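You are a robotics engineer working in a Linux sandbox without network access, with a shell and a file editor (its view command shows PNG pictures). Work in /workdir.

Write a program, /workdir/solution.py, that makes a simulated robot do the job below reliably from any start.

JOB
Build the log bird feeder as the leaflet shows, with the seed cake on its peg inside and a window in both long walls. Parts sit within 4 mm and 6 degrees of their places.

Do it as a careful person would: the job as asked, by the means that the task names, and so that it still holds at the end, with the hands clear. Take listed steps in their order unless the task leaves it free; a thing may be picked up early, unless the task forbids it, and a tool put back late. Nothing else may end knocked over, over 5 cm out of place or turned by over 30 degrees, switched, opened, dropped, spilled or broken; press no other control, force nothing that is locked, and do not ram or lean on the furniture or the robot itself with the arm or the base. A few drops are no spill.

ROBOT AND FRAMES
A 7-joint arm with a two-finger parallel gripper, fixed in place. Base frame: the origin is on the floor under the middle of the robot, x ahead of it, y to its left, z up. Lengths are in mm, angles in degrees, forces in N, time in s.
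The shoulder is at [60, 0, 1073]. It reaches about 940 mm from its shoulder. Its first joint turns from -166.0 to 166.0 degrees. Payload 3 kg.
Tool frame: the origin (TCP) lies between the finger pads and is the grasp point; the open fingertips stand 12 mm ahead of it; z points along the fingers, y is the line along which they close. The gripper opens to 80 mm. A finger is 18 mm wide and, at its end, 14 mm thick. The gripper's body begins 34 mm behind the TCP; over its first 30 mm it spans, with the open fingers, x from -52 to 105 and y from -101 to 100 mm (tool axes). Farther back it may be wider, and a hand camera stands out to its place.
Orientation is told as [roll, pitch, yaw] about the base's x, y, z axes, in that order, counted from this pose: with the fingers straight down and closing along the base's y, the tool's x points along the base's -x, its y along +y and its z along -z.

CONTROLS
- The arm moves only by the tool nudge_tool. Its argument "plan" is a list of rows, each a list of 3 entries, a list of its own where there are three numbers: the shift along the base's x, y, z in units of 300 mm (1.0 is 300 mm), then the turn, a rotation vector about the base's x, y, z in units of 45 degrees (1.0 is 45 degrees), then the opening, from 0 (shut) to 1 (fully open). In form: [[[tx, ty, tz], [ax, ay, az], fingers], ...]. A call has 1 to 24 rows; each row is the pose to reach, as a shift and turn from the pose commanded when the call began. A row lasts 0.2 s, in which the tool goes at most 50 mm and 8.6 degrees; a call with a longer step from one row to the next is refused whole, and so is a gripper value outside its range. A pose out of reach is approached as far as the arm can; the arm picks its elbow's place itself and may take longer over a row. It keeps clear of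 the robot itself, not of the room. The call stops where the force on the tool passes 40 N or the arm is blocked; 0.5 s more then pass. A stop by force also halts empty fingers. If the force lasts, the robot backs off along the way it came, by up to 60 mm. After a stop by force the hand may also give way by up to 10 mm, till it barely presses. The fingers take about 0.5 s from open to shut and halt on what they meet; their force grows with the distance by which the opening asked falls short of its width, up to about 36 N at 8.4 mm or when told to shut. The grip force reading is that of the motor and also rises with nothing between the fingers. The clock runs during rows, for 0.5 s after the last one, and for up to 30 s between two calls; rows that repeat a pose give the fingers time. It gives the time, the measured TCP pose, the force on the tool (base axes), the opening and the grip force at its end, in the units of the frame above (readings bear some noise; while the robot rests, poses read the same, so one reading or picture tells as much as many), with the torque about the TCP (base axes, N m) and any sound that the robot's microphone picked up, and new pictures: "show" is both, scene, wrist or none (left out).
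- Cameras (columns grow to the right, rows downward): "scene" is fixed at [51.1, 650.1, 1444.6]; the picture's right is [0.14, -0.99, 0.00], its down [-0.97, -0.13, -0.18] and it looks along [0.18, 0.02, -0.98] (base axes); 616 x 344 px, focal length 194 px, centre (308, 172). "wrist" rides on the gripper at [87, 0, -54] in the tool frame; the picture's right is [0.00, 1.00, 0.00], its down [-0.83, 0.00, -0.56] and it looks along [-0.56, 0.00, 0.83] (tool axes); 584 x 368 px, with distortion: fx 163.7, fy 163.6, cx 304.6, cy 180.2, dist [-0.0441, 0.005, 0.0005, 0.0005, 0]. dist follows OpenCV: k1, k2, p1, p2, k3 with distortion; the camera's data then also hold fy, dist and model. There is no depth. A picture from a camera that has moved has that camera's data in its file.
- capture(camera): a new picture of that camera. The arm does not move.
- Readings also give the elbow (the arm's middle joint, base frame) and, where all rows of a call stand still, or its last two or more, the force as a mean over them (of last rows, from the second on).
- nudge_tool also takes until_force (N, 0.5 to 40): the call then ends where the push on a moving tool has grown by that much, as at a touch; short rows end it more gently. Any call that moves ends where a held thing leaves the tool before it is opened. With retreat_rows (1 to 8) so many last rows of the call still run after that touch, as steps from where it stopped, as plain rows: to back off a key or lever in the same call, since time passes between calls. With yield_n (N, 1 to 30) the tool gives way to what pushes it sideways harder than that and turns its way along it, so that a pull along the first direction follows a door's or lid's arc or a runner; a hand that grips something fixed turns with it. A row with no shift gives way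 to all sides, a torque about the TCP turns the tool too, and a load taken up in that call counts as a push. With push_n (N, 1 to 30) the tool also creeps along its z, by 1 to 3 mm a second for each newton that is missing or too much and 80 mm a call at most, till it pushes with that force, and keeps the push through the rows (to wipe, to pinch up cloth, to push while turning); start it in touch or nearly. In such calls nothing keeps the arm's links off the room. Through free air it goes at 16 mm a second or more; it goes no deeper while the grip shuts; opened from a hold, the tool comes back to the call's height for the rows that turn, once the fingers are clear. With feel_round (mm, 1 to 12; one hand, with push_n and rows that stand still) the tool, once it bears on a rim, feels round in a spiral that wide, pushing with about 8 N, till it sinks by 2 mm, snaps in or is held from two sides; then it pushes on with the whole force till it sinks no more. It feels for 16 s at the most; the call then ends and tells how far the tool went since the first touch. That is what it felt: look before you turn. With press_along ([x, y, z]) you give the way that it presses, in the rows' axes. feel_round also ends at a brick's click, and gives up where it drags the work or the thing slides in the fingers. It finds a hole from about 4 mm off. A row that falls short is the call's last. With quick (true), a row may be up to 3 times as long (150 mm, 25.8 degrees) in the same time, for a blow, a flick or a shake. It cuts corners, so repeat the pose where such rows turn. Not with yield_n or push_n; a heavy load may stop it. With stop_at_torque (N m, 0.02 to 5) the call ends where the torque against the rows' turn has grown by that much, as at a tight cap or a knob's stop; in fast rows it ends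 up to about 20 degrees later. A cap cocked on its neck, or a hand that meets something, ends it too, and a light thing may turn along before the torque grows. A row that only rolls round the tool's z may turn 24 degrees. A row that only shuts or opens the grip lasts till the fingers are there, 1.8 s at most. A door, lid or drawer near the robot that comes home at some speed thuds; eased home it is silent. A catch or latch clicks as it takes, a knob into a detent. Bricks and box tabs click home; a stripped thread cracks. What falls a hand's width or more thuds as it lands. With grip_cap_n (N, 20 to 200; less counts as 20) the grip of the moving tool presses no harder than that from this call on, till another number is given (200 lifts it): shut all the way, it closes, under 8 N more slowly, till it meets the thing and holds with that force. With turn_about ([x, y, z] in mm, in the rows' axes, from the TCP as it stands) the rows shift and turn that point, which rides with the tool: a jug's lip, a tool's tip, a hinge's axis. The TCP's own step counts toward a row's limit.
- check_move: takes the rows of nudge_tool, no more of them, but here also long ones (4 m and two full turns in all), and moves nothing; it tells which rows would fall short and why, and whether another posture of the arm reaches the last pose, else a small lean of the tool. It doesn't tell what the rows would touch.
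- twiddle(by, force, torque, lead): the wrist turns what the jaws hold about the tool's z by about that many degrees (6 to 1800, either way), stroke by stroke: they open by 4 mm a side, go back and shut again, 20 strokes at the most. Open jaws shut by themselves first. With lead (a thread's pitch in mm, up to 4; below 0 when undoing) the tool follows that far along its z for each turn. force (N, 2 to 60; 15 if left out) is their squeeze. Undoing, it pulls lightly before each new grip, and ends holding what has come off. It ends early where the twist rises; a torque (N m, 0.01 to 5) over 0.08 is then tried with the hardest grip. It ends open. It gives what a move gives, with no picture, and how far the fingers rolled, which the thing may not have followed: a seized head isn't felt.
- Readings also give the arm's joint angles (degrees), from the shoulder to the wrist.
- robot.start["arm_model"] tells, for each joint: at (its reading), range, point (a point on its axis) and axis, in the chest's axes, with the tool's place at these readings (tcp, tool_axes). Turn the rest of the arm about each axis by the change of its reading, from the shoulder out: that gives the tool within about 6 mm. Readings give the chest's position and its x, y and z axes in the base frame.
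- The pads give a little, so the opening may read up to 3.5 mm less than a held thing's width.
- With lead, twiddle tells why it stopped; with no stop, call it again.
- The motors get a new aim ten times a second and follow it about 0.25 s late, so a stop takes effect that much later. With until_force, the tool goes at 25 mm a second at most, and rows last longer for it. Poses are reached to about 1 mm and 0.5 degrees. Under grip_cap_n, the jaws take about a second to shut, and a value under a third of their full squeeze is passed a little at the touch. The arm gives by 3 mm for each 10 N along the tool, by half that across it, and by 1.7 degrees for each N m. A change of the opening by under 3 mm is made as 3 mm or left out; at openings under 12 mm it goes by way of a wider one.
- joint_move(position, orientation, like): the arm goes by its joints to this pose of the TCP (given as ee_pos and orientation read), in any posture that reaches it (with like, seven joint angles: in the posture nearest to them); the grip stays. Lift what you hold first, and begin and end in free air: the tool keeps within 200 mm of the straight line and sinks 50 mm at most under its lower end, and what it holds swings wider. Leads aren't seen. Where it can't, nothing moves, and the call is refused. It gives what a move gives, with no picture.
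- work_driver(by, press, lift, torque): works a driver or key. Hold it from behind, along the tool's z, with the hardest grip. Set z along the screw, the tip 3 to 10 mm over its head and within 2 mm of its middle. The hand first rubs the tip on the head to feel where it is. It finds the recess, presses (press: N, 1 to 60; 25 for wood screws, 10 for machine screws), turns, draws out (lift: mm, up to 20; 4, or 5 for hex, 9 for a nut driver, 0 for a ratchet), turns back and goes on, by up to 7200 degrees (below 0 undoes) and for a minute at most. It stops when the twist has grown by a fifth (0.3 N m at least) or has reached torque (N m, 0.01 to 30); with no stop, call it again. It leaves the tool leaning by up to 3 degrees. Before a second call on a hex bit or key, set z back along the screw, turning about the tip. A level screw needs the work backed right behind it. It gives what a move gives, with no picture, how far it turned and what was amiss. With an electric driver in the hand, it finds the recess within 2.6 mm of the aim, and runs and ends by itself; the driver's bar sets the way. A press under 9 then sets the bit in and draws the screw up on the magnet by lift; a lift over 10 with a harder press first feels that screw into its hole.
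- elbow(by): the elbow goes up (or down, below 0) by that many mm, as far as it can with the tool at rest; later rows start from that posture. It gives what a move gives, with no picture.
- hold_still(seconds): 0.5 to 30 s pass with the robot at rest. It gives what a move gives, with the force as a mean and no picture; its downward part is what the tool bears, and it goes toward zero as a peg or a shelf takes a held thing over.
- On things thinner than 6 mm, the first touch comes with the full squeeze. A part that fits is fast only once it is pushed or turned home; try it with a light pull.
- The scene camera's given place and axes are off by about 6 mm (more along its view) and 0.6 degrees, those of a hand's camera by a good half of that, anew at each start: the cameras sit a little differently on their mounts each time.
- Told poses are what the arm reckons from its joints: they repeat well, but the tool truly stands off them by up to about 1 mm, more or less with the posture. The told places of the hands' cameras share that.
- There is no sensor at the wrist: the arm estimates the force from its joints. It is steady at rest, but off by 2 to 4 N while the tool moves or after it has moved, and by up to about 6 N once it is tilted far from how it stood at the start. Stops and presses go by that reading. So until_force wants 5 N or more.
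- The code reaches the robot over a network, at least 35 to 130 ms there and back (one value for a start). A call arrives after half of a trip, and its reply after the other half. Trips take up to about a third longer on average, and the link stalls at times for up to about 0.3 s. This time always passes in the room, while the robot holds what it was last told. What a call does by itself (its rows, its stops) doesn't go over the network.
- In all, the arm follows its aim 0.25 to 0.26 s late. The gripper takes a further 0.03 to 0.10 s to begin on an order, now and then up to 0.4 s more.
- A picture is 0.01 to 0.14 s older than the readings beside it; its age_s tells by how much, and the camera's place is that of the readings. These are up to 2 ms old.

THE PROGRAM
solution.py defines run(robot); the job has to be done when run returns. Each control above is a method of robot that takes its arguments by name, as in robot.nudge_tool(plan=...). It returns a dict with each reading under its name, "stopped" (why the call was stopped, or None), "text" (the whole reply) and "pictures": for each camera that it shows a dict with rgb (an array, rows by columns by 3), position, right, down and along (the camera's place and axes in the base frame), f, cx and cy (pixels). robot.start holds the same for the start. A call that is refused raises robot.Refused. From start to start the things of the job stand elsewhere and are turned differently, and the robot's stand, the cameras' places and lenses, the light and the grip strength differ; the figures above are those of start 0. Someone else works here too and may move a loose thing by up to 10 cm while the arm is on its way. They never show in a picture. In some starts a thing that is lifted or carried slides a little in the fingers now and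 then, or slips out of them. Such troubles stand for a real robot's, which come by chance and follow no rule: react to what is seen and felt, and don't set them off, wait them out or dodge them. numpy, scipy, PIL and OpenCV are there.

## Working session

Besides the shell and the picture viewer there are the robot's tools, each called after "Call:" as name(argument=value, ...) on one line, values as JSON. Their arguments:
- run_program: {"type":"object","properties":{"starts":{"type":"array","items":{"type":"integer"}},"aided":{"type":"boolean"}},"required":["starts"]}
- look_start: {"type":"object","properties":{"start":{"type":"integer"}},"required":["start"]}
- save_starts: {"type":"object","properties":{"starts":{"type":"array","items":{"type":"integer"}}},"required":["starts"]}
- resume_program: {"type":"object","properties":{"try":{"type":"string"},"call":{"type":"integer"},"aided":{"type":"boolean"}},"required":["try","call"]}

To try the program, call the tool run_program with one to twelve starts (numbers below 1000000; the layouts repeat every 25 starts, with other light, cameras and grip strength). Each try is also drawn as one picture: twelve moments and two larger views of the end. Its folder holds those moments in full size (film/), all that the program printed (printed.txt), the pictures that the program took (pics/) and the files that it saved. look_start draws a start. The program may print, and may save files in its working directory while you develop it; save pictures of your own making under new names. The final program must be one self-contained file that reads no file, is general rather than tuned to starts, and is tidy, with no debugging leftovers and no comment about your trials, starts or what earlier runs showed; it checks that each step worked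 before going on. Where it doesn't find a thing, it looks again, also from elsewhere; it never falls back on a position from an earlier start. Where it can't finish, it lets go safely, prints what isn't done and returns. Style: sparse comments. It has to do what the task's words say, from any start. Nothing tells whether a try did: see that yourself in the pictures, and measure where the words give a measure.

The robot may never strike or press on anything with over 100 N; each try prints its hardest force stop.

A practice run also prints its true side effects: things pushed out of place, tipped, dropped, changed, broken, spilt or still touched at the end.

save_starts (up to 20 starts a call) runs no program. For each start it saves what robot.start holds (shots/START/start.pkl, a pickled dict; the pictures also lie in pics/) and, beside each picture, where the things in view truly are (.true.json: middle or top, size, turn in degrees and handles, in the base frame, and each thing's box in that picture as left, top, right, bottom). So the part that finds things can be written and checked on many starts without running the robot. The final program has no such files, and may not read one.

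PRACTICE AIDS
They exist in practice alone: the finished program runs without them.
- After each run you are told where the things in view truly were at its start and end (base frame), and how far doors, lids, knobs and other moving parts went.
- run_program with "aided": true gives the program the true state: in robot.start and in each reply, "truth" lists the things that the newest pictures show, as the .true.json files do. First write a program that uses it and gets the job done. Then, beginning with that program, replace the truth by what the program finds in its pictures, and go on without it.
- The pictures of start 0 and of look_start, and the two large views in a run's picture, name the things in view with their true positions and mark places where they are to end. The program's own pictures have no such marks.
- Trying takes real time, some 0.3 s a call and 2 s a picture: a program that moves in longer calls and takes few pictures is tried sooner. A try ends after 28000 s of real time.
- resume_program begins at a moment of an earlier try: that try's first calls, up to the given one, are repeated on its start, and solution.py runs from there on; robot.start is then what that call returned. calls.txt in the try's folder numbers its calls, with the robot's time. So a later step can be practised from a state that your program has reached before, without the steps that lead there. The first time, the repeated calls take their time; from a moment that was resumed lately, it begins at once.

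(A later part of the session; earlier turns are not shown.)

```bash
cd /workdir; cat src/c_plan.py
```

```text
# ---------------------------------------------------------------- the leaflet's steps

def roof_slot(side, raised=0):
    """A roof half on its pegs; with its eave raised by some degrees it rests on its upper edge."""
    return turn(Z, side) @ shift(45 + raised / 8, 0, 113.6 + 0.73 * raised) @ turn(Z, -90) @ turn(X, raised - SLOPE) @ shift(0, 14.6, -3.25)


def across(height):
    return [shift(x, 0, height) @ turn(Z, 90) for x in (58, -58)]


def lengthwise(height):
    return [shift(0, y, height) for y in (44, -44)]


# Each step has a kind, its places on the floor and the step that it rests on.
STEPS = [("cake", [shift(0, 0, 15)], None), ("short log", across(16.2), None), ("notch-up log", lengthwise(28.5), 1),
         ("short log", across(40.7), 2), ("notch-down log", lengthwise(53), 3), ("short log", across(65.2), 4),
         ("perch", [shift(0, -88, 15)], None), ("gable", lengthwise(77.5), 5), ("ridge", [shift(0, 0, 106) @ turn(Z, 90)], 7),
         ("roof half", [roof_slot(0), roof_slot(180)], 7)]

# How wide each kind is in the fingers, how far from its middle it rests, and how deep it is lowered into its seat.
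Build = namedtuple("Build", "width span depth")
BUILD = {"cake": Build(49.6, 0, 20), "short log": Build(18, 44, 6), "notch-up log": Build(18, 58, 6), "notch-down log": Build(18, 58, 6),
         "perch": Build(9.6, 40, 12), "gable": Build(18, 58, 6), "ridge": Build(13.6, 44, 21), "roof half": Build(11.3, 44, 22)}
Rest = namedtuple("Rest", "regrasps pose release")


def piece(kind):
    """The two kinds of window log are one piece, either way up."""
    return "window log" if kind.startswith("notch") else kind


STOCK = Counter(piece(kind) for kind, slots, _ in STEPS for _ in slots)


# The peg or post by which a part is turned up from its side: where it is pinched, and its width.
PIVOTS = {"gable": ((46.5, 7, 54.6), 6), "perch": ((40, 7.9, 9), 15.8)}


@functools.cache
def rests(kind):
    """The ways that a part can lie: the regrasps to get it upright, its pose, and a pose from which it settles into that."""
    ways = [(0, 0, 0, 0)]
    if piece(kind) in ("short log", "window log", "ridge"):
        rolls = (90, -90, 180) if kind == "ridge" else (90, -90, 180, 45, -45, 135, -135)
        ways += [(1, 0, 90, 0), (1, 0, -90, 0)] + [(2, roll, 0, 0) for roll in rolls]
    elif kind in PIVOTS:
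        ways += [(0, 0, 0, 15), (0, 0, 0, -15), (1, 90, 0, 0), (1, -90, 0, 0)]
    return [Rest(regrasps, resting(kind, roll, pitch), resting(kind, roll + lean, pitch)) for regrasps, roll, pitch, lean in ways]


def best_rest(kind, tool, opening):
    """The way nearest to upright in which the part can be put down from this hold; long parts are stood on end on the way."""
    for rest in rests(kind):
        if (rest.release @ tool)[2, 2] < -UPRIGHT:
            lowest = apply(rest.release @ tool, hand_points(opening))[:, 2].min()
            if lowest > -3:
                return rest._replace(release=moved(rest.release, max(1 - lowest, 0) * Z))
    return Rest(3, None, None)


def variants(kind):
    """The ways to bring a part into its slot, as poses in the slot's frame with their costs."""
    if kind == "roof half":
        return [(inv(roof_slot(0)) @ roof_slot(0, raised), raised / 2) for raised in (0, 6, 12)]
    return [(turn(Z, angle), 0) for angle in range(0, 360, 15 if kind == "cake" else 180)]


# ---------------------------------------------------------------- planning

SHOULDER = np.array([60, 0, 1073])
DOWN = turn(Y, 180)
FINGER = Shape((0, finger_solids(0)[:2])).skin
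BODY = Shape((0, [box((-32, 32), (-102, 102), (-100, -34)) + [plane((d * 12, 0, 10), (d * 22, 0, -34)) for d in (1, -1)],
                  box((-53, 0), (-40, 40), (-100, -58)), box((0, 80), (-16, 16), (-100, -58)),
                  box((68, 116), (-18, 18), (-95, -42))]), spacing=6).skin
WRIST = Shape((0, [cone(0, 0, (-260, -100), 60, sides=8)]), spacing=30).skin
SET_ASIDE = 15.0
UPRIGHT = 0.55  # the least downward share of the fingers' direction
Grasp = namedtuple("Grasp", "cost part tool roll width opening", defaults=[None] * 4)


@functools.lru_cache(64)
def hand_points(opening):
    finger = FINGER + opening / 2 * Y
    return np.vstack([BODY[BODY[:, 2] > -90], WRIST, finger, finger * (1, -1, 1)]).astype(np.float32)


def twist(poses):
    """The hand's yaw against the line from the shoulder, in the range that the wrist turns through."""
    return wrap(heading(-poses[..., :2, 0].T) - heading((poses[..., :3, 3] - SHOULDER).T) - 45) + 45


def strain(poses):
    """How awkward each tool pose is for the arm; infinite where it is out of reach."""
    axis = poses[:, :3, 2]
    back = SHOULDER - (poses[:, :3, 3] - 207 * axis)
    along = (back * axis).sum(1)
    stretch, wrung = np.hypot(along, norm(back - along[:, None] * axis) - 88), abs(twist(poses) - 45)
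    cost = np.maximum(abs(stretch - 460) - 220, 0) / 10 + np.maximum(wrung - 100, 0) / 25
    return np.where((stretch > 190) & (stretch < 710) & (wrung < 157) & (axis[:, 2] < -UPRIGHT), cost, np.inf)


class Relief:
    """The heights of everything on the table around a spot."""

    def __init__(self, clouds, table, centre, extent=300, cell=1.0):
        self.low, self.cell, self.widened = np.float32(centre[:2] - extent), cell, {}
        self.heights = np.full((int(2 * extent / cell),) * 2, table, np.float32)
        points = np.vstack(clouds)
        points = points[(abs(points[:, :2] - centre[:2]) < extent - cell).all(1)]
        np.maximum.at(self.heights, self.index(points), np.float32(points[:, 2]))

    def index(self, points):
        cells = np.clip((points[..., :2] - self.low) / self.cell, 0, len(self.heights) - 1).astype(np.int32)
        return cells[..., 0], cells[..., 1]

    def room(self, poses, points, margin):
        """How far the points, carried by each pose, stay above the things widened by the margin."""
        if margin not in self.widened:
            x, y = np.meshgrid(*[np.arange(-(margin // self.cell), margin // self.cell + 1) * self.cell] * 2)
            self.widened[margin] = cv2.dilate(self.heights, np.uint8(np.hypot(x, y) <= margin))
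        poses = np.float32(poses)
        world = np.float32(points) @ poses[:, :3, :3].transpose(0, 2, 1) + poses[:, None, :3, 3]
        return (world[..., 2] - self.widened[margin][self.index(world)]).min(1)

    def crowding(self, poses, opening, least=1.5):
        """A cost for how near the hand comes to things; infinite where it would touch."""
        cost, points = strain(poses), hand_points(opening)
        for margin, price in ((least, np.inf), (3, 3), (6, 1)):
            open_ = np.nonzero(np.isfinite(cost))[0]
            cost[open_[self.room(poses[open_], points, margin) < margin - 0.1]] += price
        return cost


def pinches(kind, rest):
    """Tool poses from above, across the part as it lies, with their costs and the part's width there."""
    shape, pad = SHAPES[kind], np.array(list(itertools.product(np.linspace(-7.5, 7.5, 6), [0], np.linspace(-4.5, 10.5, 6))))
    top, steps = apply(rest, shape.corners)[:, 2].max(), (shape.high[0] - 5) // 9
    for pitch in (0, 10, -10, 20, -20, 30, -30, 45, -45):
        lowest = 12 * np.cos(np.radians(pitch)) + 9 * np.sin(np.radians(abs(pitch))) + 1.6
        for x, z in [(0, 17)] if kind == "cake" else itertools.product(np.arange(-steps, steps + 1) * 9, np.arange(lowest, top + 9, 3)):
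            pose = inv(rest) @ shift(x, 0, z) @ turn(Y, pitch) @ DOWN
            skin = apply(inv(pose), shape.skin)
            between = skin[(abs(skin[:, 0]) < 9) & (abs(skin[:, 2] - 3) < 9), 1]
            if len(between) and np.ptp(between) < 60:
                pose, width = pose @ shift(y=(between.min() + between.max()) / 2), round(np.ptp(between), 1)
                touching = (shape.distance(apply(pose, [pad + side * (width / 2 - 1) * Y for side in (1, -1)])) < 0).mean()
                if touching > 0.24:
                    cost = 4 * (1 - touching) + 25 * max(0.38 - touching, 0) + (x / 35) ** 2 + (pitch / 14) ** 2
                    spins = [spin for spin, _ in variants(kind)] if kind == "cake" else [pose @ turn(Z, flip) @ inv(pose) for flip in (0, 180)]
                    yield from ((cost, spin @ pose, width) for spin in spins)
    if kind in PIVOTS and abs(rest[2, 1]) > 0.9:
        ((x, y, z), width), side = PIVOTS[kind], np.sign(rest[2, 1])
        yield from ((5, shift(d * x, side * y, z) @ turn(Z, 90 * side) @ turn(Y, 70) @ DOWN, width) for d in (1, -1))


@functools.cache
def grips(kind):
    """Costs, tool poses in the part's frame, rolls against its faces, widths, openings, and the put-downs before it can be built in."""
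    options = []
    for rest in [way.pose for way in rests(kind) if way.pose[2, 0] ** 2 < 0.5 and np.allclose(way.pose, way.release)]:
        itself = Relief([apply(rest, SHAPES[kind].skin)], 0, np.zeros(3), 250)
        for cost, pose, width in pinches(kind, rest):
            steady = pose[2, 2] < -0.93 and abs(pose[0, 3]) <= 0.66 * BUILD[kind].span + 0.1 and abs(width - BUILD[kind].width) < 1
            detours = 0 if steady else 1 + best_rest(kind, pose, round(width + 4)).regrasps
            cost += max(10 - itself.room(rest @ pose[None], BODY, 2)[0], 0) / 2
            for roll in (0, 8, -8, 15, -15, 22, -22) if rest[2, 2] > 0.9 else [0]:
                tool, opening = pose @ turn(X, roll), round(width + 6 + 0.6 * abs(roll))
                if detours < 4 and itself.room(rest @ tool[None], hand_points(opening), 0)[0] > 0.3:
                    options.append((cost + abs(roll) / 2, tool, roll, width, opening, max(detours, abs(roll) > 15)))
    return [np.array(column) for column in zip(*sorted(options, key=lambda o: o[0] + SET_ASIDE * o[5] ** 2))]


class Scene:
    """What is known of the table: the house so far (its floor first), the loose parts and what else is in the way."""

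    def __init__(self, table, floor, fixtures, ground):
        self.table, self.house, self.fixtures, self.ground = table, [floor], fixtures, ground
        self.loose, self.failed = [], []

    @property
    def floor(self):
        return self.house[0]

    def relief(self, parts, centre, **size):
        return Relief([p.skin for p in parts + self.fixtures] + [self.ground.clutter], self.table, centre, **size)

    def others(self, part):
        return [p for p in self.house + self.loose if p is not part]

    def planned(self, first, last):
        return [Part(kind, self.floor.pose @ slot) for kind, slots, _ in STEPS[first:last] for slot in slots]

    def open_slots(self, step):
        return [slot for slot in STEPS[step][1] if not any(p.step == step and norm(p.slot[:3, 3] - slot[:3, 3]) < 1 for p in self.house)]

    def doubt(self, poses):
        """A cost for tool poses like those that the hand has failed at."""
        return sum(6.0 * (norm(poses[:, :3, 3] - pose[:3, 3]) < 20) * ((poses[:, :3, :3] * pose[:3, :3]).sum((1, 2)) > 2.992)
                   for pose in self.failed)

    def seat_costs(self, site, kind, slots, tools):
        """The cost of building with each grasp, by slot and variant."""
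        cost = lambda poses: site.crowding(poses, BUILD[kind].width + 3, 1) + self.doubt(poses)
        return np.array([[price + cost(self.floor.pose @ slot @ variant @ tools) for variant, price in variants(kind)] for slot in slots])

    def grasp(self, part, obstacles, slots=()):
        """The best grasp of the part; it costs dearly if the part has to be put down on its way into a slot."""
        costs, poses, rolls, widths, openings, detours = grips(part.kind)
        around, itself = self.relief(obstacles, part.middle), Relief([part.skin], self.table, part.middle, 200)
        site = self.relief(obstacles, self.floor.middle) if slots else None
        costs = costs + SET_ASIDE * detours ** 2 + 1e3 * np.isinf(strain(part.pose @ poses)) + self.doubt(part.pose @ poses)
        order = np.argsort(costs, kind="stable")
        best = Grasp(np.inf, part)
        for chunk in np.array_split(order, len(order) // 60 + 1):
            if costs[chunk[0]] >= min(best.cost, 1e3):
                break
            for opening, roll in set(zip(openings[chunk], rolls[chunk])):
                chosen = chunk[(openings[chunk] == opening) & (rolls[chunk] == roll)]
                chosen = chosen[itself.room(part.pose @ poses[chosen], hand_points(opening), 0) > 0]
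                total = costs[chosen] + around.crowding(part.pose @ poses[chosen], opening)
                if site:
                    fit_for = np.nonzero((detours[chosen] == 0) & (total < best.cost))[0]
                    holds = poses[chosen[fit_for]] @ turn(X, -roll)
                    total[fit_for] += self.seat_costs(site, part.kind, slots, holds).min((0, 1)).clip(max=SET_ASIDE)
                if len(total) and total.min() < best.cost:
                    best = Grasp(total.min(), part, poses[chosen[total.argmin()]], roll, widths[chosen[total.argmin()]], opening)
        for wider in (8, 8) if best.tool is not None else ():
            if min(relief.room(part.pose @ best.tool[None], hand_points(best.opening + wider), 3)[0] for relief in (around, itself)) > 1:
                best = best._replace(opening=best.opening + wider)
        return best

    def seat_for(self, part, held, slots):
        """The slot and the variant that suit this hold; None if there is no such."""
        tool = inv(held)
        if abs(tool[0, 3]) > 0.66 * BUILD[part.kind].span + 8 or tool[2, 2] > -0.88 or abs(tool[2, 1]) > 0.1:
            return None
        costs = self.seat_costs(self.relief(self.others(part), self.floor.middle), part.kind, slots, tool[None])[..., 0]
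        slot, variant = np.unravel_index(costs.argmin(), costs.shape)
        return (slots[slot], variants(part.kind)[variant][0]) if costs.min() < SET_ASIDE else None

    def next_grasp(self, part, slots=(), avoid=()):
        """A grasp of the part or, if it is hemmed in, of a loose part that has to go first."""
        direct = self.grasp(part, self.others(part), slots)
        if direct.tool is not None or len(avoid) > 1:
            return direct
        neighbours = [p for p in part.near(self.loose) if p not in avoid]
        groups = [[p] for p in neighbours] + [list(pair) for pair in itertools.combinations(neighbours, 2)]
        if np.isfinite(self.grasp(part, self.house).cost):
            for group in sorted(groups, key=lambda g: sum(norm(p.middle - part.middle) for p in g))[:12]:
                if np.isfinite(self.grasp(part, [p for p in self.others(part) if p not in group]).cost):
                    first = self.next_grasp(group[0], (), avoid + (part,))
                    if first.tool is not None:
                        return first._replace(cost=first.cost + 2 * SET_ASIDE)
        return direct

    def endangered(self, step, spared):
        """A loose part that the hand could hardly get at once this step is built."""
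        coming = self.planned(step, step + 1)
        for part in self.floor.near(self.loose, 60):
            if part is not spared:
                later = [p for p in part.near(self.loose) if turn_of(p.kind, step) >= turn_of(part.kind, step) and p is not spared]
                if self.grasp(part, self.house + coming + later).cost > self.grasp(part, self.house + later).cost + 8:
                    return part
        return None

    def free_spot(self, part, held, opening, step):
        """A Rest on the bare mat, as upright as the hold allows, where the part can be picked up well when its turn comes."""
        centre, rest = self.floor.middle, best_rest(part.kind, inv(held), opening)
        if rest.pose is None:
            return None
        now = self.relief(self.others(part), centre, extent=800, cell=4.0)
        later = self.relief(self.others(part) + self.planned(step, turn_of(part.kind, step, last=True) + 1), centre, extent=800, cell=4.0)
        points = self.ground.mosaic.points[::2, ::2][self.ground.mat[::2, ::2]]
        points = points[abs(norm(points[:, :2] - SHOULDER[:2]) - 560) < 200]
        places = np.tile([turn(Z, yaw) for yaw in range(0, 360, 15)], (len(points), 1, 1))
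        places[:, :3, 3] = np.repeat(points, 24, axis=0)
        tool, hand = rest.release @ inv(held), part.pose @ inv(held)
        costs = norm(places[:, :2, 3] - part.pose[:2, 3]) / 60 + abs(twist(places @ tool) - twist(hand)) / 90
        costs += strain(places @ tool) + self.doubt(places @ tool)
        outline = apply(rest.pose, part.shape.skin[::len(part.shape.skin) // 60]) * (1, 1, 0) + Z
        _, tools, _, _, openings, detours = grips(part.kind)
        tools = rest.pose @ tools
        usual = np.nonzero((detours <= rest.regrasps) & (tools[:, 2, 2] < -UPRIGHT))[0]
        itself = Relief([apply(rest.pose, part.shape.skin)], 0, np.zeros(3), 250)
        usual = list(itertools.islice((k for k in usual if itself.room(tools[None, k], hand_points(openings[k]), 0)[0] > 0.3), 4))
        for margin in (32, 24, 12):
            for chunk in np.array_split(places[np.argsort(costs)[:np.isfinite(costs).sum()]], 200):
                chunk = chunk[self.ground.holds(outline @ chunk[:, :3, :3].transpose(0, 2, 1) + chunk[:, None, :3, 3])]
                chunk = chunk[later.room(chunk, outline, margin) > 0]
                chunk = chunk[now.room(chunk @ tool, hand_points(opening + 4), 8) > 0]
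                easy = [(strain(chunk @ tools[k]) < 2) & (later.room(chunk @ tools[k], hand_points(openings[k] + 4), 12) > 0) for k in usual]
                for place in chunk[np.any(easy, axis=0)]:
                    return rest._replace(pose=place @ rest.pose, release=place @ rest.release)
        return None


def turn_of(kind, step, last=False):
    """The next step, or the last, that takes a part of this kind."""
    return ([k for k in range(step, len(STEPS)) if STEPS[k][0] == kind] or [step])[-last]
```

```bash
cd /workdir; cat src/d_arm.py
```

```text
# ---------------------------------------------------------------- the arm

OVERVIEW = SHOULDER[2] - 8


def polar(pose):
    roll, pitch, _ = Rotation.from_matrix((pose @ DOWN)[:3, :3]).as_euler("xyz", degrees=True)
    offset = pose[:3, 3] - SHOULDER
    return np.array([norm(offset[:2]), heading(offset), pose[2, 3], twist(pose), pitch, roll])


def from_polar(radius, azimuth, height, yaw=0, pitch=0, roll=0):
    return (shift(*SHOULDER[:2], height) @ turn(Z, azimuth) @ shift(radius)
            @ turn(Z, yaw) @ turn(Y, pitch) @ turn(X, roll) @ DOWN)


def arc(start, goal, pull=0):
    """Poses a row apart on a way round the shoulder, pulled towards it in the middle."""
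    a, b = polar(start), polar(goal)

    def poses(count):
        steps = [a + (b - a) * t - (pull * np.sin(np.pi * t), 0, 0, 0, 0, 0) for t in np.linspace(0, 1, count + 1)]
        return np.array([from_polar(max(step[0], min(a[0], b[0], 360)), *step[1:]) for step in steps])

    return poses(int(10.5 * max(rows_between(*pair) for pair in itertools.pairwise(poses(10)))) + 1)


def rows_between(start, goal, pace=45):
    step, rotvec = gap(start, goal)
    return max(norm(step) / pace, norm(rotvec) / 8)


def upright_posture(pose):
    """Roughly the joint angles that reach the pose with the elbow on top."""
    radius, azimuth, height, yaw = polar(pose)[:4]
    upper, fore, wrist = 326.6, 392.8, np.array([radius - 88, height + 207 - SHOULDER[2]])
    angle = lambda a, b, opposite: np.degrees(np.arccos(np.clip((a * a + b * b - opposite ** 2) / (2 * a * b), -1, 1)))
    lean, bend = 75.4 - heading(wrist) - angle(upper, norm(wrist), fore), 206.8 - angle(upper, fore, norm(wrist))
    return [float(a) for a in (azimuth, lean, 0, bend, 0, 180 - lean - bend, -yaw)]


class Arm:
    """Keeps track of the commanded pose; poses are those that the hand camera's place implies."""

    def __init__(self, robot):
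        self.robot, self.mount, self.offset, self.opening = robot, np.eye(4), np.zeros(3), 80.0
        self.read(robot.start)
        self.aim = self.pose.copy()

    def read(self, reply):
        roll, pitch, yaw = reply["orientation"]
        self.pose = shift(*self.offset + reply["ee_pos"]) @ turn(Z, yaw) @ turn(Y, pitch) @ turn(X, roll) @ DOWN
        self.width, self.squeeze = reply["width"], reply["finger_force"]
        self.stopped, self.swivel = reply["stopped"], abs(reply["joint angles"][2])

    def run(self, poses, **options):
        """One call through these poses; False if it was stopped or fell short."""
        plan = [[(step / 300).tolist(), (rotvec / 45).tolist(), self.opening / 80]
                for step, rotvec in (gap(self.aim, pose) for pose in poses)]
        self.read(self.robot.nudge_tool(plan=plan, **options))
        line, swing = gap(self.aim, poses[-1])
        miss, tilt = gap(poses[-1], self.pose)
        arrived = not self.stopped and norm(miss) < 5 and norm(tilt) < 3
        if self.stopped and "until_force" in options and norm(line) > 0.5:
            share = np.clip(1 + miss @ line / (line @ line), 0, 1)
            self.aim = moved(self.aim, share * line, share * swing)
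        else:
            self.aim = poses[-1] if arrived else self.pose.copy()
        return arrived

    def move(self, *goals, pace=45.0, **options):
        poses = []
        for start, goal in zip((self.aim,) + goals, goals):
            step, rotvec = gap(start, goal)
            count = int(rows_between(start, goal, pace)) + 1
            poses += [moved(start, step * k / count, rotvec * k / count) for k in range(1, count + 1)]
        return all(self.run(poses[k:k + 24], **options) for k in range(0, len(poses), 24))

    def rise(self, height, **options):
        return self.move(moved(self.aim, height * Z), **options)

    def straighten(self):
        """Brings the elbow back on top, high over the table."""
        self.rise(OVERVIEW - self.aim[2, 3])
        angles = Rotation.from_matrix((self.aim @ DOWN)[:3, :3]).as_euler("xyz", degrees=True)
        with contextlib.suppress(self.robot.Refused):
            self.read(self.robot.joint_move(position=(self.aim[:3, 3] - self.offset).tolist(), orientation=angles.tolist(),
                                            like=upright_posture(self.aim)))
            self.aim = self.pose.copy()

    def grip(self, opening):
        self.opening = min(opening, 80.0)
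        if not self.run([self.aim] * 3):
            self.run([self.aim] * 2)

    def look(self):
        view = View(self.robot.capture(camera="wrist")["pictures"]["wrist"], self.pose, self.width, self.mount)
        change = view.tool[:3, 3] - self.pose[:3, 3]
        self.offset, self.aim, self.pose = self.offset + change, moved(self.aim, change), view.tool
        return view
```

```bash
cd /workdir; cat src/e_build.py
```

```text
# ---------------------------------------------------------------- the job

FAMILIES = [["roof half"], ["cake"], ["ridge"], ["perch"], ["notch-up log", "notch-down log", "gable"], ["short log"]]
LOW, HIGH = np.array([-500, -700]), np.array([1100, 1100])
SOFT_GRIP = (56, 50.2, 47.0)  # openings that ease the fingers onto the cake, to about 2 N


class Stuck(Exception):
    pass


def upright(kinds):
    return [(kind, 0) for kind in kinds]


def any_way(kinds):
    """The kinds with the rolls that look different."""
    rolls = {"short log": (0, 45, 90), "notch-up log": (0, 45, 90), "notch-down log": (0, 45), "gable": (0, 60, 90),
             "ridge": (0, 60, 90, 180), "perch": (0, 60, 90)}
    return [(kind, roll) for kind in kinds for roll in rolls.get(kind, [0])]


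class Builder:
    def __init__(self, robot):
        self.arm = Arm(robot)
        self.scene = self.mat = None
        self.carried = self.held = self.hold = None

    # ---- getting about

    def route(self, goal):
        """A way over everything, as low as it can be, to a pose in free air."""
        arm, points = self.arm, hand_points(max(self.arm.opening, self.arm.width))[::2]
        if self.carried:
            points = np.vstack([points, apply(self.held, self.carried.shape.skin[::4])])
        relief = self.scene.relief(self.scene.others(self.carried), (arm.aim[:3, 3] + goal[:3, 3]) / 2, extent=800, cell=4.0)
        options = []
        for pull in (0, 40, 100, 200):
            path = arc(arm.aim, goal, pull)
            clear = (path[:, 2, 3] - relief.room(path, points, 20)).max() + 14
            path[:, 2, 3] = np.linspace(max(arm.aim[2, 3], clear), max(goal[2, 3], clear), len(path))
            options.append((clear + pull / 4 + 100 * np.isinf(strain(path)).sum(), path))
        path = min(options, key=lambda option: option[0])[1]
        lift = [path[0]] * 2 if path[0, 2, 3] > arm.aim[2, 3] + 1 else []
        drop = [path[-1], goal] if path[-1, 2, 3] > goal[2, 3] + 1 else []
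        return *lift, *path[1:], *drop

    def travel(self, goal):
        arm = self.arm
        if arm.move(*self.route(goal)):
            return True
        if arm.stopped:
            return False
        arm.straighten()
        return arm.move(*self.route(goal))

    def look_at(self, point, height, yaw=0, pitch=0):
        """A picture from about this height over the point, from further back or up where there is no room."""
        offset = point - SHOULDER
        relief = self.scene.relief(self.scene.others(self.carried), point, extent=500, cell=4.0)
        for back in range(0, 400, 20):
            pose = from_polar(max(norm(offset[:2]) - back, 360), heading(offset), self.scene.table, yaw, pitch) @ shift(-40, 0, -height)
            pose[2, 3] += max(20 - relief.room(pose[None], hand_points(80), 20)[0], 0)
            if strain(pose[None])[0] < 4:
                break
        self.arm.opening = self.arm.opening if self.carried else 80.0
        self.travel(pose)
        return self.arm.look()

    def swing(self, radius, azimuth):
        arm = self.arm
        for _ in range(2):
            if arm.move(*arc(moved(arm.aim, (OVERVIEW - arm.aim[2, 3]) * Z), from_polar(radius, azimuth, OVERVIEW))):
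                return
            arm.straighten()
        raise Stuck("the arm could not look round")

    def sweep(self, radius, azimuths):
        views, now = [], polar(self.arm.aim)[1]
        for azimuth in sorted(azimuths, reverse=abs(now - max(azimuths)) < abs(now - min(azimuths))):
            self.swing(radius, azimuth)
            views.append(self.arm.look())
        return views

    # ---- finding things

    def find_floor(self):
        """Looks over the table from above; returns the pictures."""
        views = []
        for radius, azimuths in ((400, range(-30, 91, 24)), (560, range(-75, 102, 22))):
            views += self.sweep(radius, azimuths)
            locate_camera(views)
            table, self.mat = find_table(views, LOW, HIGH)
            for floor in detect(upright(["floor"]), 1, views, LOW, HIGH, table, self.mat, least=0.15):
                facing = heading(floor.middle - SHOULDER)
                self.swing(400, facing + 9)
                self.arm.straighten()
                views += self.sweep(620, np.linspace(facing - 45, min(facing + 63, 104), 7))
                fixtures = find_leaflet(views, LOW, HIGH, table, self.mat, facing)
                self.scene = Scene(table, floor, fixtures, Ground(views, LOW, HIGH, table, self.mat, [floor] + fixtures))
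                return views
        raise Stuck("the feeder's floor was not found")

    def measure_floor(self, far):
        """Fits the floor, the table's height and the camera's mount to close pictures, and returns these."""
        scene, guess = self.scene, self.arm.mount.copy()
        for rise, least in ((0, 0.6), (-6, 0.56), (6, 0.52), (-3, 0.48), (3, 0.44)):
            centre, table, self.arm.mount[:] = scene.floor.middle, scene.table + rise, guess
            close = [self.look_at(centre, *how) for how in ((190, 0, 0), (130, -80, 0), (150, 0, -22), (120, 0, 18), (130, 100, 0))]
            for floor in detect(upright(["floor"]), 1, close[:1], centre[:2] - 250, centre[:2] + 250, table, self.mat, least=0.05):
                views = close + nearest_views(far, floor.middle, 3)
                table = calibrate([floor], views, table, (10, 10, 8, 6, 5, 4), 200)
                table = calibrate([floor], views, table, (5, 4, 3, 2, 2, 1.5, 1.5))
                scene.floor.pose = floor.pose
                if evidence(floor, close, [], self.mat) > least:
                    scene.table = table
                    return close
        raise Stuck("the feeder's floor could not be measured")

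    def survey(self):
        views = self.find_floor()
        scene, close = self.scene, self.measure_floor(views)
        scene.fixtures = find_leaflet(views, LOW, HIGH, scene.table, self.mat, heading(scene.floor.middle - SHOULDER))
        views += close
        for kinds in FAMILIES:
            scene.loose += detect(upright(kinds), self.lacking(kinds) + 1, views, LOW, HIGH, scene.table, self.mat, scene.others(None), 0.2)
        for part in sorted(scene.loose, key=lambda p: heading(p.middle - SHOULDER)):
            if not any(norm(v.eye - part.middle) < 270 for v in nearest_views(views, part.middle, 1)):
                views.append(self.look_at(part.middle, 150))
        found = [identify(part, upright(kinds), views, scene.others(part), scene.table, self.mat)
                 for kinds in FAMILIES for part in scene.loose if part.kind in kinds]
        scene.loose = []
        self.adopt([part for part in found if part.score > FOUND])
        scene.table = calibrate(scene.others(None), views, scene.table, (2, 1.5, 1.5, 1.2))
        scene.ground = Ground(views, LOW, HIGH, scene.table, self.mat, scene.others(None) + scene.fixtures)
        if any(map(self.lacking, FAMILIES)):
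            self.search(scene.floor.middle)

    def lacking(self, kinds):
        """How many parts of these kinds are not accounted for."""
        pieces = set(map(piece, kinds))
        return sum(STOCK[name] for name in pieces) - sum(piece(p.kind) in pieces for p in self.scene.others(None))

    def adopt(self, parts):
        for part in distinct(parts, self.scene.others(None)):
            if self.lacking([part.kind]):
                self.scene.loose.append(part)
                self.scene.ground.explain(part)

    def spot_missing(self, views, around, spread, least, lifts=(0,)):
        scene = self.scene
        low, high = np.maximum(around[:2] - spread, LOW), np.minimum(around[:2] + spread, HIGH)
        return [part for kinds in FAMILIES if self.lacking(kinds) for part in
                detect(any_way(kinds), self.lacking(kinds), views, low, high, scene.table, self.mat, scene.others(None), least, lifts)]

    def examine(self, around, heights, lifts=(0,)):
        """Looks at a place from several sides, till what is missing has been found there."""
        views = []
        for height, (yaw, pitch) in zip(heights, ((0, 0), (80, 0), (0, -22), (-60, 12))):
            views.append(self.look_at(around, height, yaw, pitch))
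            if self.scene.floor in self.review(views[-1], 280):
                self.find_house()
            if len(views) in (1, len(heights)):
                more = len(views) > 1
                self.adopt(self.spot_missing(views, around, 260, FOUND + 0.1 if more else SURE, lifts if more else (0,)))
            if not any(map(self.lacking, FAMILIES)):
                return True
        return False

    def search(self, around):
        """Looks for the parts that are not where they were thought to be: near a place first, then all over the table."""
        around, lifts = np.append(around[:2], self.scene.table), (0, 25, 60, 95)
        if self.examine(around, (210, 200, 190, 220), lifts):
            return
        facing = heading(self.scene.floor.middle - SHOULDER)
        views = self.sweep(560, np.linspace(facing - 50, min(facing + 70, 100), 7))
        for part in self.spot_missing(views, around, 2000, 0.15, lifts[:2]):
            if self.lacking([part.kind]) and self.examine(part.middle, (150, 150, 170), lifts):
                return

    def still_there(self, part, view):
        """Refits a loose part to the picture; False if it isn't there."""
        trial = settle(copy.copy(part), [view], self.scene.others(part), self.mat)
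        if trial.score > FOUND:
            part.pose, part.score = trial.pose, trial.score
        return trial.score > FOUND

    def review(self, view, radius):
        """Returns the things that should show well in this picture and don't; the loose ones among them are forgotten."""
        scene, gone = self.scene, []

        def shows(part, others):
            spots, distance = part.skin[::40], norm(part.middle - view.eye)
            return distance < min(radius, 2 * (view.eye[2] - scene.table)) and len(view.sees(spots, part.near(others))) > 0.7 * len(spots)

        for part in scene.loose:
            if part is not self.carried and shows(part, scene.others(part)):
                colours = colour_share(part, [view], scene.others(part), self.mat)
                if colours * edge_share(part, [view], scene.others(part)) < FOUND and not self.still_there(part, view) and colours < 0.55:
                    gone.append(part)
        scene.loose = [p for p in scene.loose if p not in gone]
        if shows(scene.floor, scene.loose) and self.house_score(scene.house, [view]) < FOUND / 2 and not self.track_house(view):
            gone.append(scene.floor)
        return gone

    def house_score(self, house, views):
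        return np.mean([evidence(part, views, [p for p in house + self.scene.loose if p is not part], self.mat) for part in house[-2:]])

    def refit_house(self, floor_pose, views, slack):
        """Fits the house to the pictures, starting with its floor in this pose; False if it isn't there."""
        scene = self.scene
        change = moved(floor_pose, (scene.table - floor_pose[2, 3]) * Z) @ inv(scene.floor.pose)
        house = [Part(p.kind, change @ p.pose) for p in scene.house]
        fit(house, views, house[0].near(scene.loose), (6, 4, 2.5, 1.5), slack)
        if self.house_score(house, views) < FOUND / 2:
            return False
        for part, fitted in zip(scene.house, house):
            part.pose = fitted.pose
        return True

    def track_house(self, view):
        return self.refit_house(self.scene.floor.pose, [view], (3, 3, 0.3, 1e-3, 1e-3, 2))

    def find_house(self):
        scene, centre = self.scene, self.scene.floor.middle
        for height in (200, 260):
            views = [self.look_at(centre, height, yaw) for yaw in (0, 80)]
            for floor in detect(upright(["floor"]), 1, views, centre[:2] - 280, centre[:2] + 280, scene.table, self.mat, least=0.02):
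                if self.refit_house(floor.pose, views, FLAT):
                    return scene.ground.explain(scene.floor)
        raise Stuck("the feeder is no longer where it stood, and was not found again")

    def track_held(self, view):
        """Refits the carried part, which may have slid or been pressed square in the fingers."""
        part, tool, trials = self.carried, view.tool, []
        others, centre = part.near(self.scene.others(part)), apply(self.held, self.hold.tool[:3, 3])
        kind, slack = ("pinched cake", (0.3, 1, 1, 1, 1, 0.01)) if part.kind == "cake" else (part.kind, (4, 1, 4, 1, 4, 1))
        for dx, dz, pitch in itertools.product((0, 7, -7), (0, 6), (0, 9, -9)) if part.kind != "cake" else [(0, 0, 0)]:
            trial = Part(kind, tool @ shift(*centre + (dx, 0, dz)) @ turn(Y, pitch) @ shift(*-centre) @ self.held)
            fit([trial], [view], others, (10, 7, 4, 3, 2, 1.5), slack, tool[:3, :3])
            trial.score = evidence(trial, [view], others, self.mat)
            trials.append(trial)
            if trial.score > FOUND + 0.15:
                break
        best = max(trials, key=lambda p: p.score + 0.08 * (p is trials[0]))
        part.pose, part.score, self.held = best.pose, best.score, inv(tool) @ best.pose

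    def slot_pose(self, step, slot, view):
        """Where the slot is, going by the parts that it rests on."""
        scene = self.scene
        supports = [p for p in scene.house if p.step is not None and p.step == STEPS[step][2]]
        if not supports:
            return scene.floor.pose @ slot
        for part in supports:
            fit([part], [view], scene.others(part), (2, 1.5, 1.2), (0.15, 0.15, 0.02, 1e-3, 0.02, 0.1), part.pose[:3, :3])
        nominal = np.array([apply(p.slot, X * apply(inv(p.slot), slot[:3, 3])[0]) for p in supports])
        actual = np.array([apply(p.pose @ inv(p.slot), point) for p, point in zip(supports, nominal)])
        yaw = heading(actual[1] - actual[0]) - heading(nominal[1] - nominal[0])
        return shift(*actual.mean(0)) @ turn(Z, yaw) @ shift(*-nominal.mean(0)) @ slot

    # ---- handling

    def pick(self, grasp):
        """Takes the part up; False if it has to be planned anew."""
        arm, scene, part = self.arm, self.scene, grasp.part
        arm.opening, planned = grasp.opening, part.pose @ grasp.tool
        if not self.travel(moved(planned, 55 * Z)):
            return self.back_off(planned, part.middle)
        view = arm.look()
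        if not self.still_there(part, view):
            scene.loose.remove(part)
        gone = self.review(view, 230) if part in scene.loose else [part]
        if gone:
            self.search(gone[0].middle)
            return False
        goal = part.pose @ grasp.tool
        if rows_between(planned, goal, 12) > 0.5:
            return False
        if not (arm.move(moved(goal, 40 * Z)) and arm.move(goal, pace=5, until_force=10)):
            return self.back_off(planned, part.middle)
        for opening in SOFT_GRIP if part.kind == "cake" else [0]:
            arm.grip(opening)
        if not self.gripped(grasp, 0.3 * abs(polar(goal)[5]) + 3 * part.propped):
            arm.grip(grasp.opening)
            return self.back_off(planned, part.middle)
        if part.kind == "cake":
            arm.opening = min(arm.opening, arm.width + 1)
            spin = turn(Z, heading(-grasp.tool[:, 0]))
            part.pose, grasp = part.pose @ spin, grasp._replace(tool=inv(spin) @ grasp.tool)
        self.carried, self.held, self.hold = part, turn(X, grasp.roll) @ inv(arm.pose) @ part.pose, grasp
        self.held[1, 3] -= apply(self.held, grasp.tool[:3, 3])[1]
        arm.rise(30, pace=12)
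        return self.holding()

    def back_off(self, pose, around):
        """After a failed approach: notes the pose, gets clear and looks at what lies around."""
        self.scene.failed.append(pose)
        self.arm.rise(50)
        self.search(around)
        return False

    def gripped(self, grasp, slack):
        if grasp.part.kind == "cake":
            return self.arm.width > SOFT_GRIP[-1] - 3 and self.arm.squeeze < 6
        return abs(self.arm.width - grasp.width + 0.7) < 2.5 + slack and self.arm.width > 3

    def holding(self):
        """Whether the part is still in the fingers; if not, it is looked for."""
        arm, part = self.arm, self.carried
        part.pose = arm.pose @ self.held
        if part.kind == "cake":
            if arm.squeeze > 0.8 or colour_share(part, [arm.look()], [], self.mat) > 0.6:
                return True
        elif self.gripped(self.hold, 6):
            return True
        self.carried = None
        self.scene.loose.remove(part)
        arm.rise(40)
        self.search(part.middle)
        return False

    def carry(self, pose, height):
        """Brings the held part to this height over a pose; False if it didn't get there."""
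        arrived = self.travel(moved(pose @ inv(self.held), height * Z))
        if self.holding() and not arrived:
            self.scene.failed.append(pose @ inv(self.held))
            self.arm.rise(30)
        return arrived and self.carried is not None

    def let_go(self):
        arm, part = self.arm, self.carried
        part.pose, self.carried = arm.pose @ self.held, None
        arm.grip(self.hold.width + 4)
        arm.move(arm.aim @ shift(z=-18), moved(arm.aim @ shift(z=-18), 32 * Z), pace=12)

    def set_aside(self, step):
        arm, part = self.arm, self.carried
        self.track_held(arm.look())
        spot = self.scene.free_spot(part, self.held, round(self.hold.width + 4), step)
        if spot is None:
            raise Stuck(f"there is no room to put the {part.kind} down")
        if not self.carry(spot.release, 20):
            return
        self.track_held(arm.look())
        arm.move(moved(spot.release @ inv(self.held), 8 * Z))
        arm.move(moved(spot.release @ inv(self.held), -4 * Z), pace=2, until_force=7)
        if self.holding():
            self.let_go()
            part.pose, part.propped = spot.pose, False
            self.expect(part)

    def expect(self, part):
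        """Makes sure that a part lies where it was left, or else finds it."""
        if not self.still_there(part, self.arm.look()):
            self.scene.loose.remove(part)
            self.search(part.middle)

    def insert(self, seat):
        """Lowers the held part; where it catches, slides it in widening rings under a light push."""
        arm, spot = self.arm, (0, 0, 0)

        def at(height, x, y, yaw):
            return moved(seat @ shift(x, y) @ turn(Z, yaw), height * Z) @ inv(self.held)

        def height():
            return (inv(seat) @ arm.pose @ self.held)[2, 3] / seat[2, 2]

        for _ in range(4):
            arm.move(at(-2, *spot), pace=2, until_force=8)
            level = height()
            if level < 1.2:
                return True
            for radius in (0.7, 1.3, 1.9, 2.5)[:2 if level < 2.2 else 4]:
                ring = [(radius * np.cos(a), radius * np.sin(a), 0.2 * radius * np.sin(3 * a))
                        for a in np.linspace(0, 2 * np.pi, int(6 + 4 * radius))]
                arm.run([at(level - 1.4, *point) for point in ring])
                if height() < level - 0.8:
                    spot = ring[-1]
                    break
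            else:
                return level < 2.2
        return False

    def build_in(self, step, slot, variant):
        arm, scene, part, depth = self.arm, self.scene, self.carried, BUILD[self.carried.kind].depth
        seat = scene.floor.pose @ slot @ variant
        if not self.carry(seat, depth + 14):
            return
        for _ in range(3):
            view = arm.look()
            self.track_held(view)
            if not self.track_house(view):
                return self.find_house()
            seat = self.slot_pose(step, slot, view) @ variant
            arm.move(moved(seat @ inv(self.held), (depth + 3) * Z), pace=6)
            if self.insert(seat):
                break
            arm.move(moved(seat @ inv(self.held), (depth + 10) * Z), pace=4)
            if not self.holding():
                return
        else:
            return scene.failed.append(seat @ inv(self.held))
        square = scene.floor.pose @ slot @ variant @ inv(self.held)
        square[2, 3] = arm.pose[2, 3] + 0.3
        arm.move(square, pace=1.5)
        self.let_go()
        part.step, part.slot = step, slot if part.kind == "roof half" else slot @ variant
        scene.loose.remove(part)
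        view = arm.look()
        self.track_house(view)
        scene.house.append(part)
        self.check_seat(part, view)
        if arm.swivel > 25:
            arm.straighten()

    def check_seat(self, part, view):
        """Measures how a part of the house sits; if it is out of its place, it counts as loose again."""
        scene, pose, trials = self.scene, self.slot_pose(part.step, part.slot, view), []
        for height, pitch in ((0, 0), (6, 0), (3, 3), (3, -3)):
            trial = Part(part.kind, moved(pose, height * Z) @ turn(Y, pitch))
            fit([trial], [view], scene.others(part), (5, 3, 2, 1.5), (2, 2, 2, 1, 2, 1), pose[:3, :3])
            trial.score = evidence(trial, [view], scene.others(part), self.mat)
            trials.append(trial)
        best = max(trials, key=lambda p: p.score + 0.03 * (p is trials[0]))
        step, rotvec = gap(pose, best.pose)
        part.score = best.score
        if best.score > FOUND and norm(best.skin - apply(pose, part.shape.skin)).max() < 3.6:
            part.pose = moved(pose, step * (1, 1, 0), rotvec * Z)
            return
        scene.house.remove(part)
        part.pose, part.propped = best.pose, True
        if best.score > FOUND + 0.1:
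            scene.loose.append(part)
        else:
            self.search(part.middle)

    def supply(self, kind):
        """The loose parts for a step; a window log that lies otherwise counts as one of this kind, turned over."""
        parts = [p for p in self.scene.loose if piece(p.kind) == piece(kind)]
        others = sum(p.kind != kind and p.pose[2, 2] > 0.7 for p in parts + self.scene.house if piece(p.kind) == piece(kind))
        for part in parts:
            if part.kind != kind and (part.pose[2, 2] <= 0.7 or others > 2 and not any(p.kind == kind for p in parts)):
                part.kind, part.pose = kind, part.pose @ shift(z=24) @ turn(X, 180)
        return [p for p in parts if p.kind == kind]

    def choose(self, step, slots):
        """The next grasp, and whether its part is to be built in rather than moved out of the way."""
        scene, kind = self.scene, STEPS[step][0]
        if not self.supply(kind):
            self.search(scene.floor.middle)
        parts = self.supply(kind)
        if not parts:
            raise Stuck(f"no {kind} was found")
        grasps = [scene.grasp(p, scene.others(p), slots) for p in parts]
        if all(g.tool is None for g in grasps):
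            grasps = [scene.next_grasp(p, slots) for p in parts]
        grasp = min(grasps, key=lambda g: g.cost + norm(g.part.middle - scene.floor.middle) / 80 - 100 * g.part.propped)
        if grasp.tool is None:
            raise Stuck(f"the hand can't get at a {kind}")
        urgent = scene.endangered(step, grasp.part)
        rescue = scene.next_grasp(urgent) if urgent else None
        return (rescue, False) if rescue and rescue.tool is not None else (grasp, grasp.part.kind == kind)

    def do_step(self, step):
        wanted = False
        for _ in range(24):
            slots = self.scene.open_slots(step)
            if not slots:
                return
            if not self.carried:
                grasp, wanted = self.choose(step, slots)
                if not self.pick(grasp):
                    continue
            seat = self.scene.seat_for(self.carried, self.held, slots) if wanted else None
            if seat:
                self.build_in(step, *seat)
            else:
                self.set_aside(step)
        raise Stuck(f"the {STEPS[step][0]} would not go in")

    def build(self):
        for step in range(len(STEPS)):
            self.do_step(step)
        self.look_at(self.scene.floor.middle, 290)


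def run(robot):
    builder = Builder(robot)
    try:
        builder.survey()
        builder.build()
    except Stuck as reason:
        print("Not finished:", reason)
```

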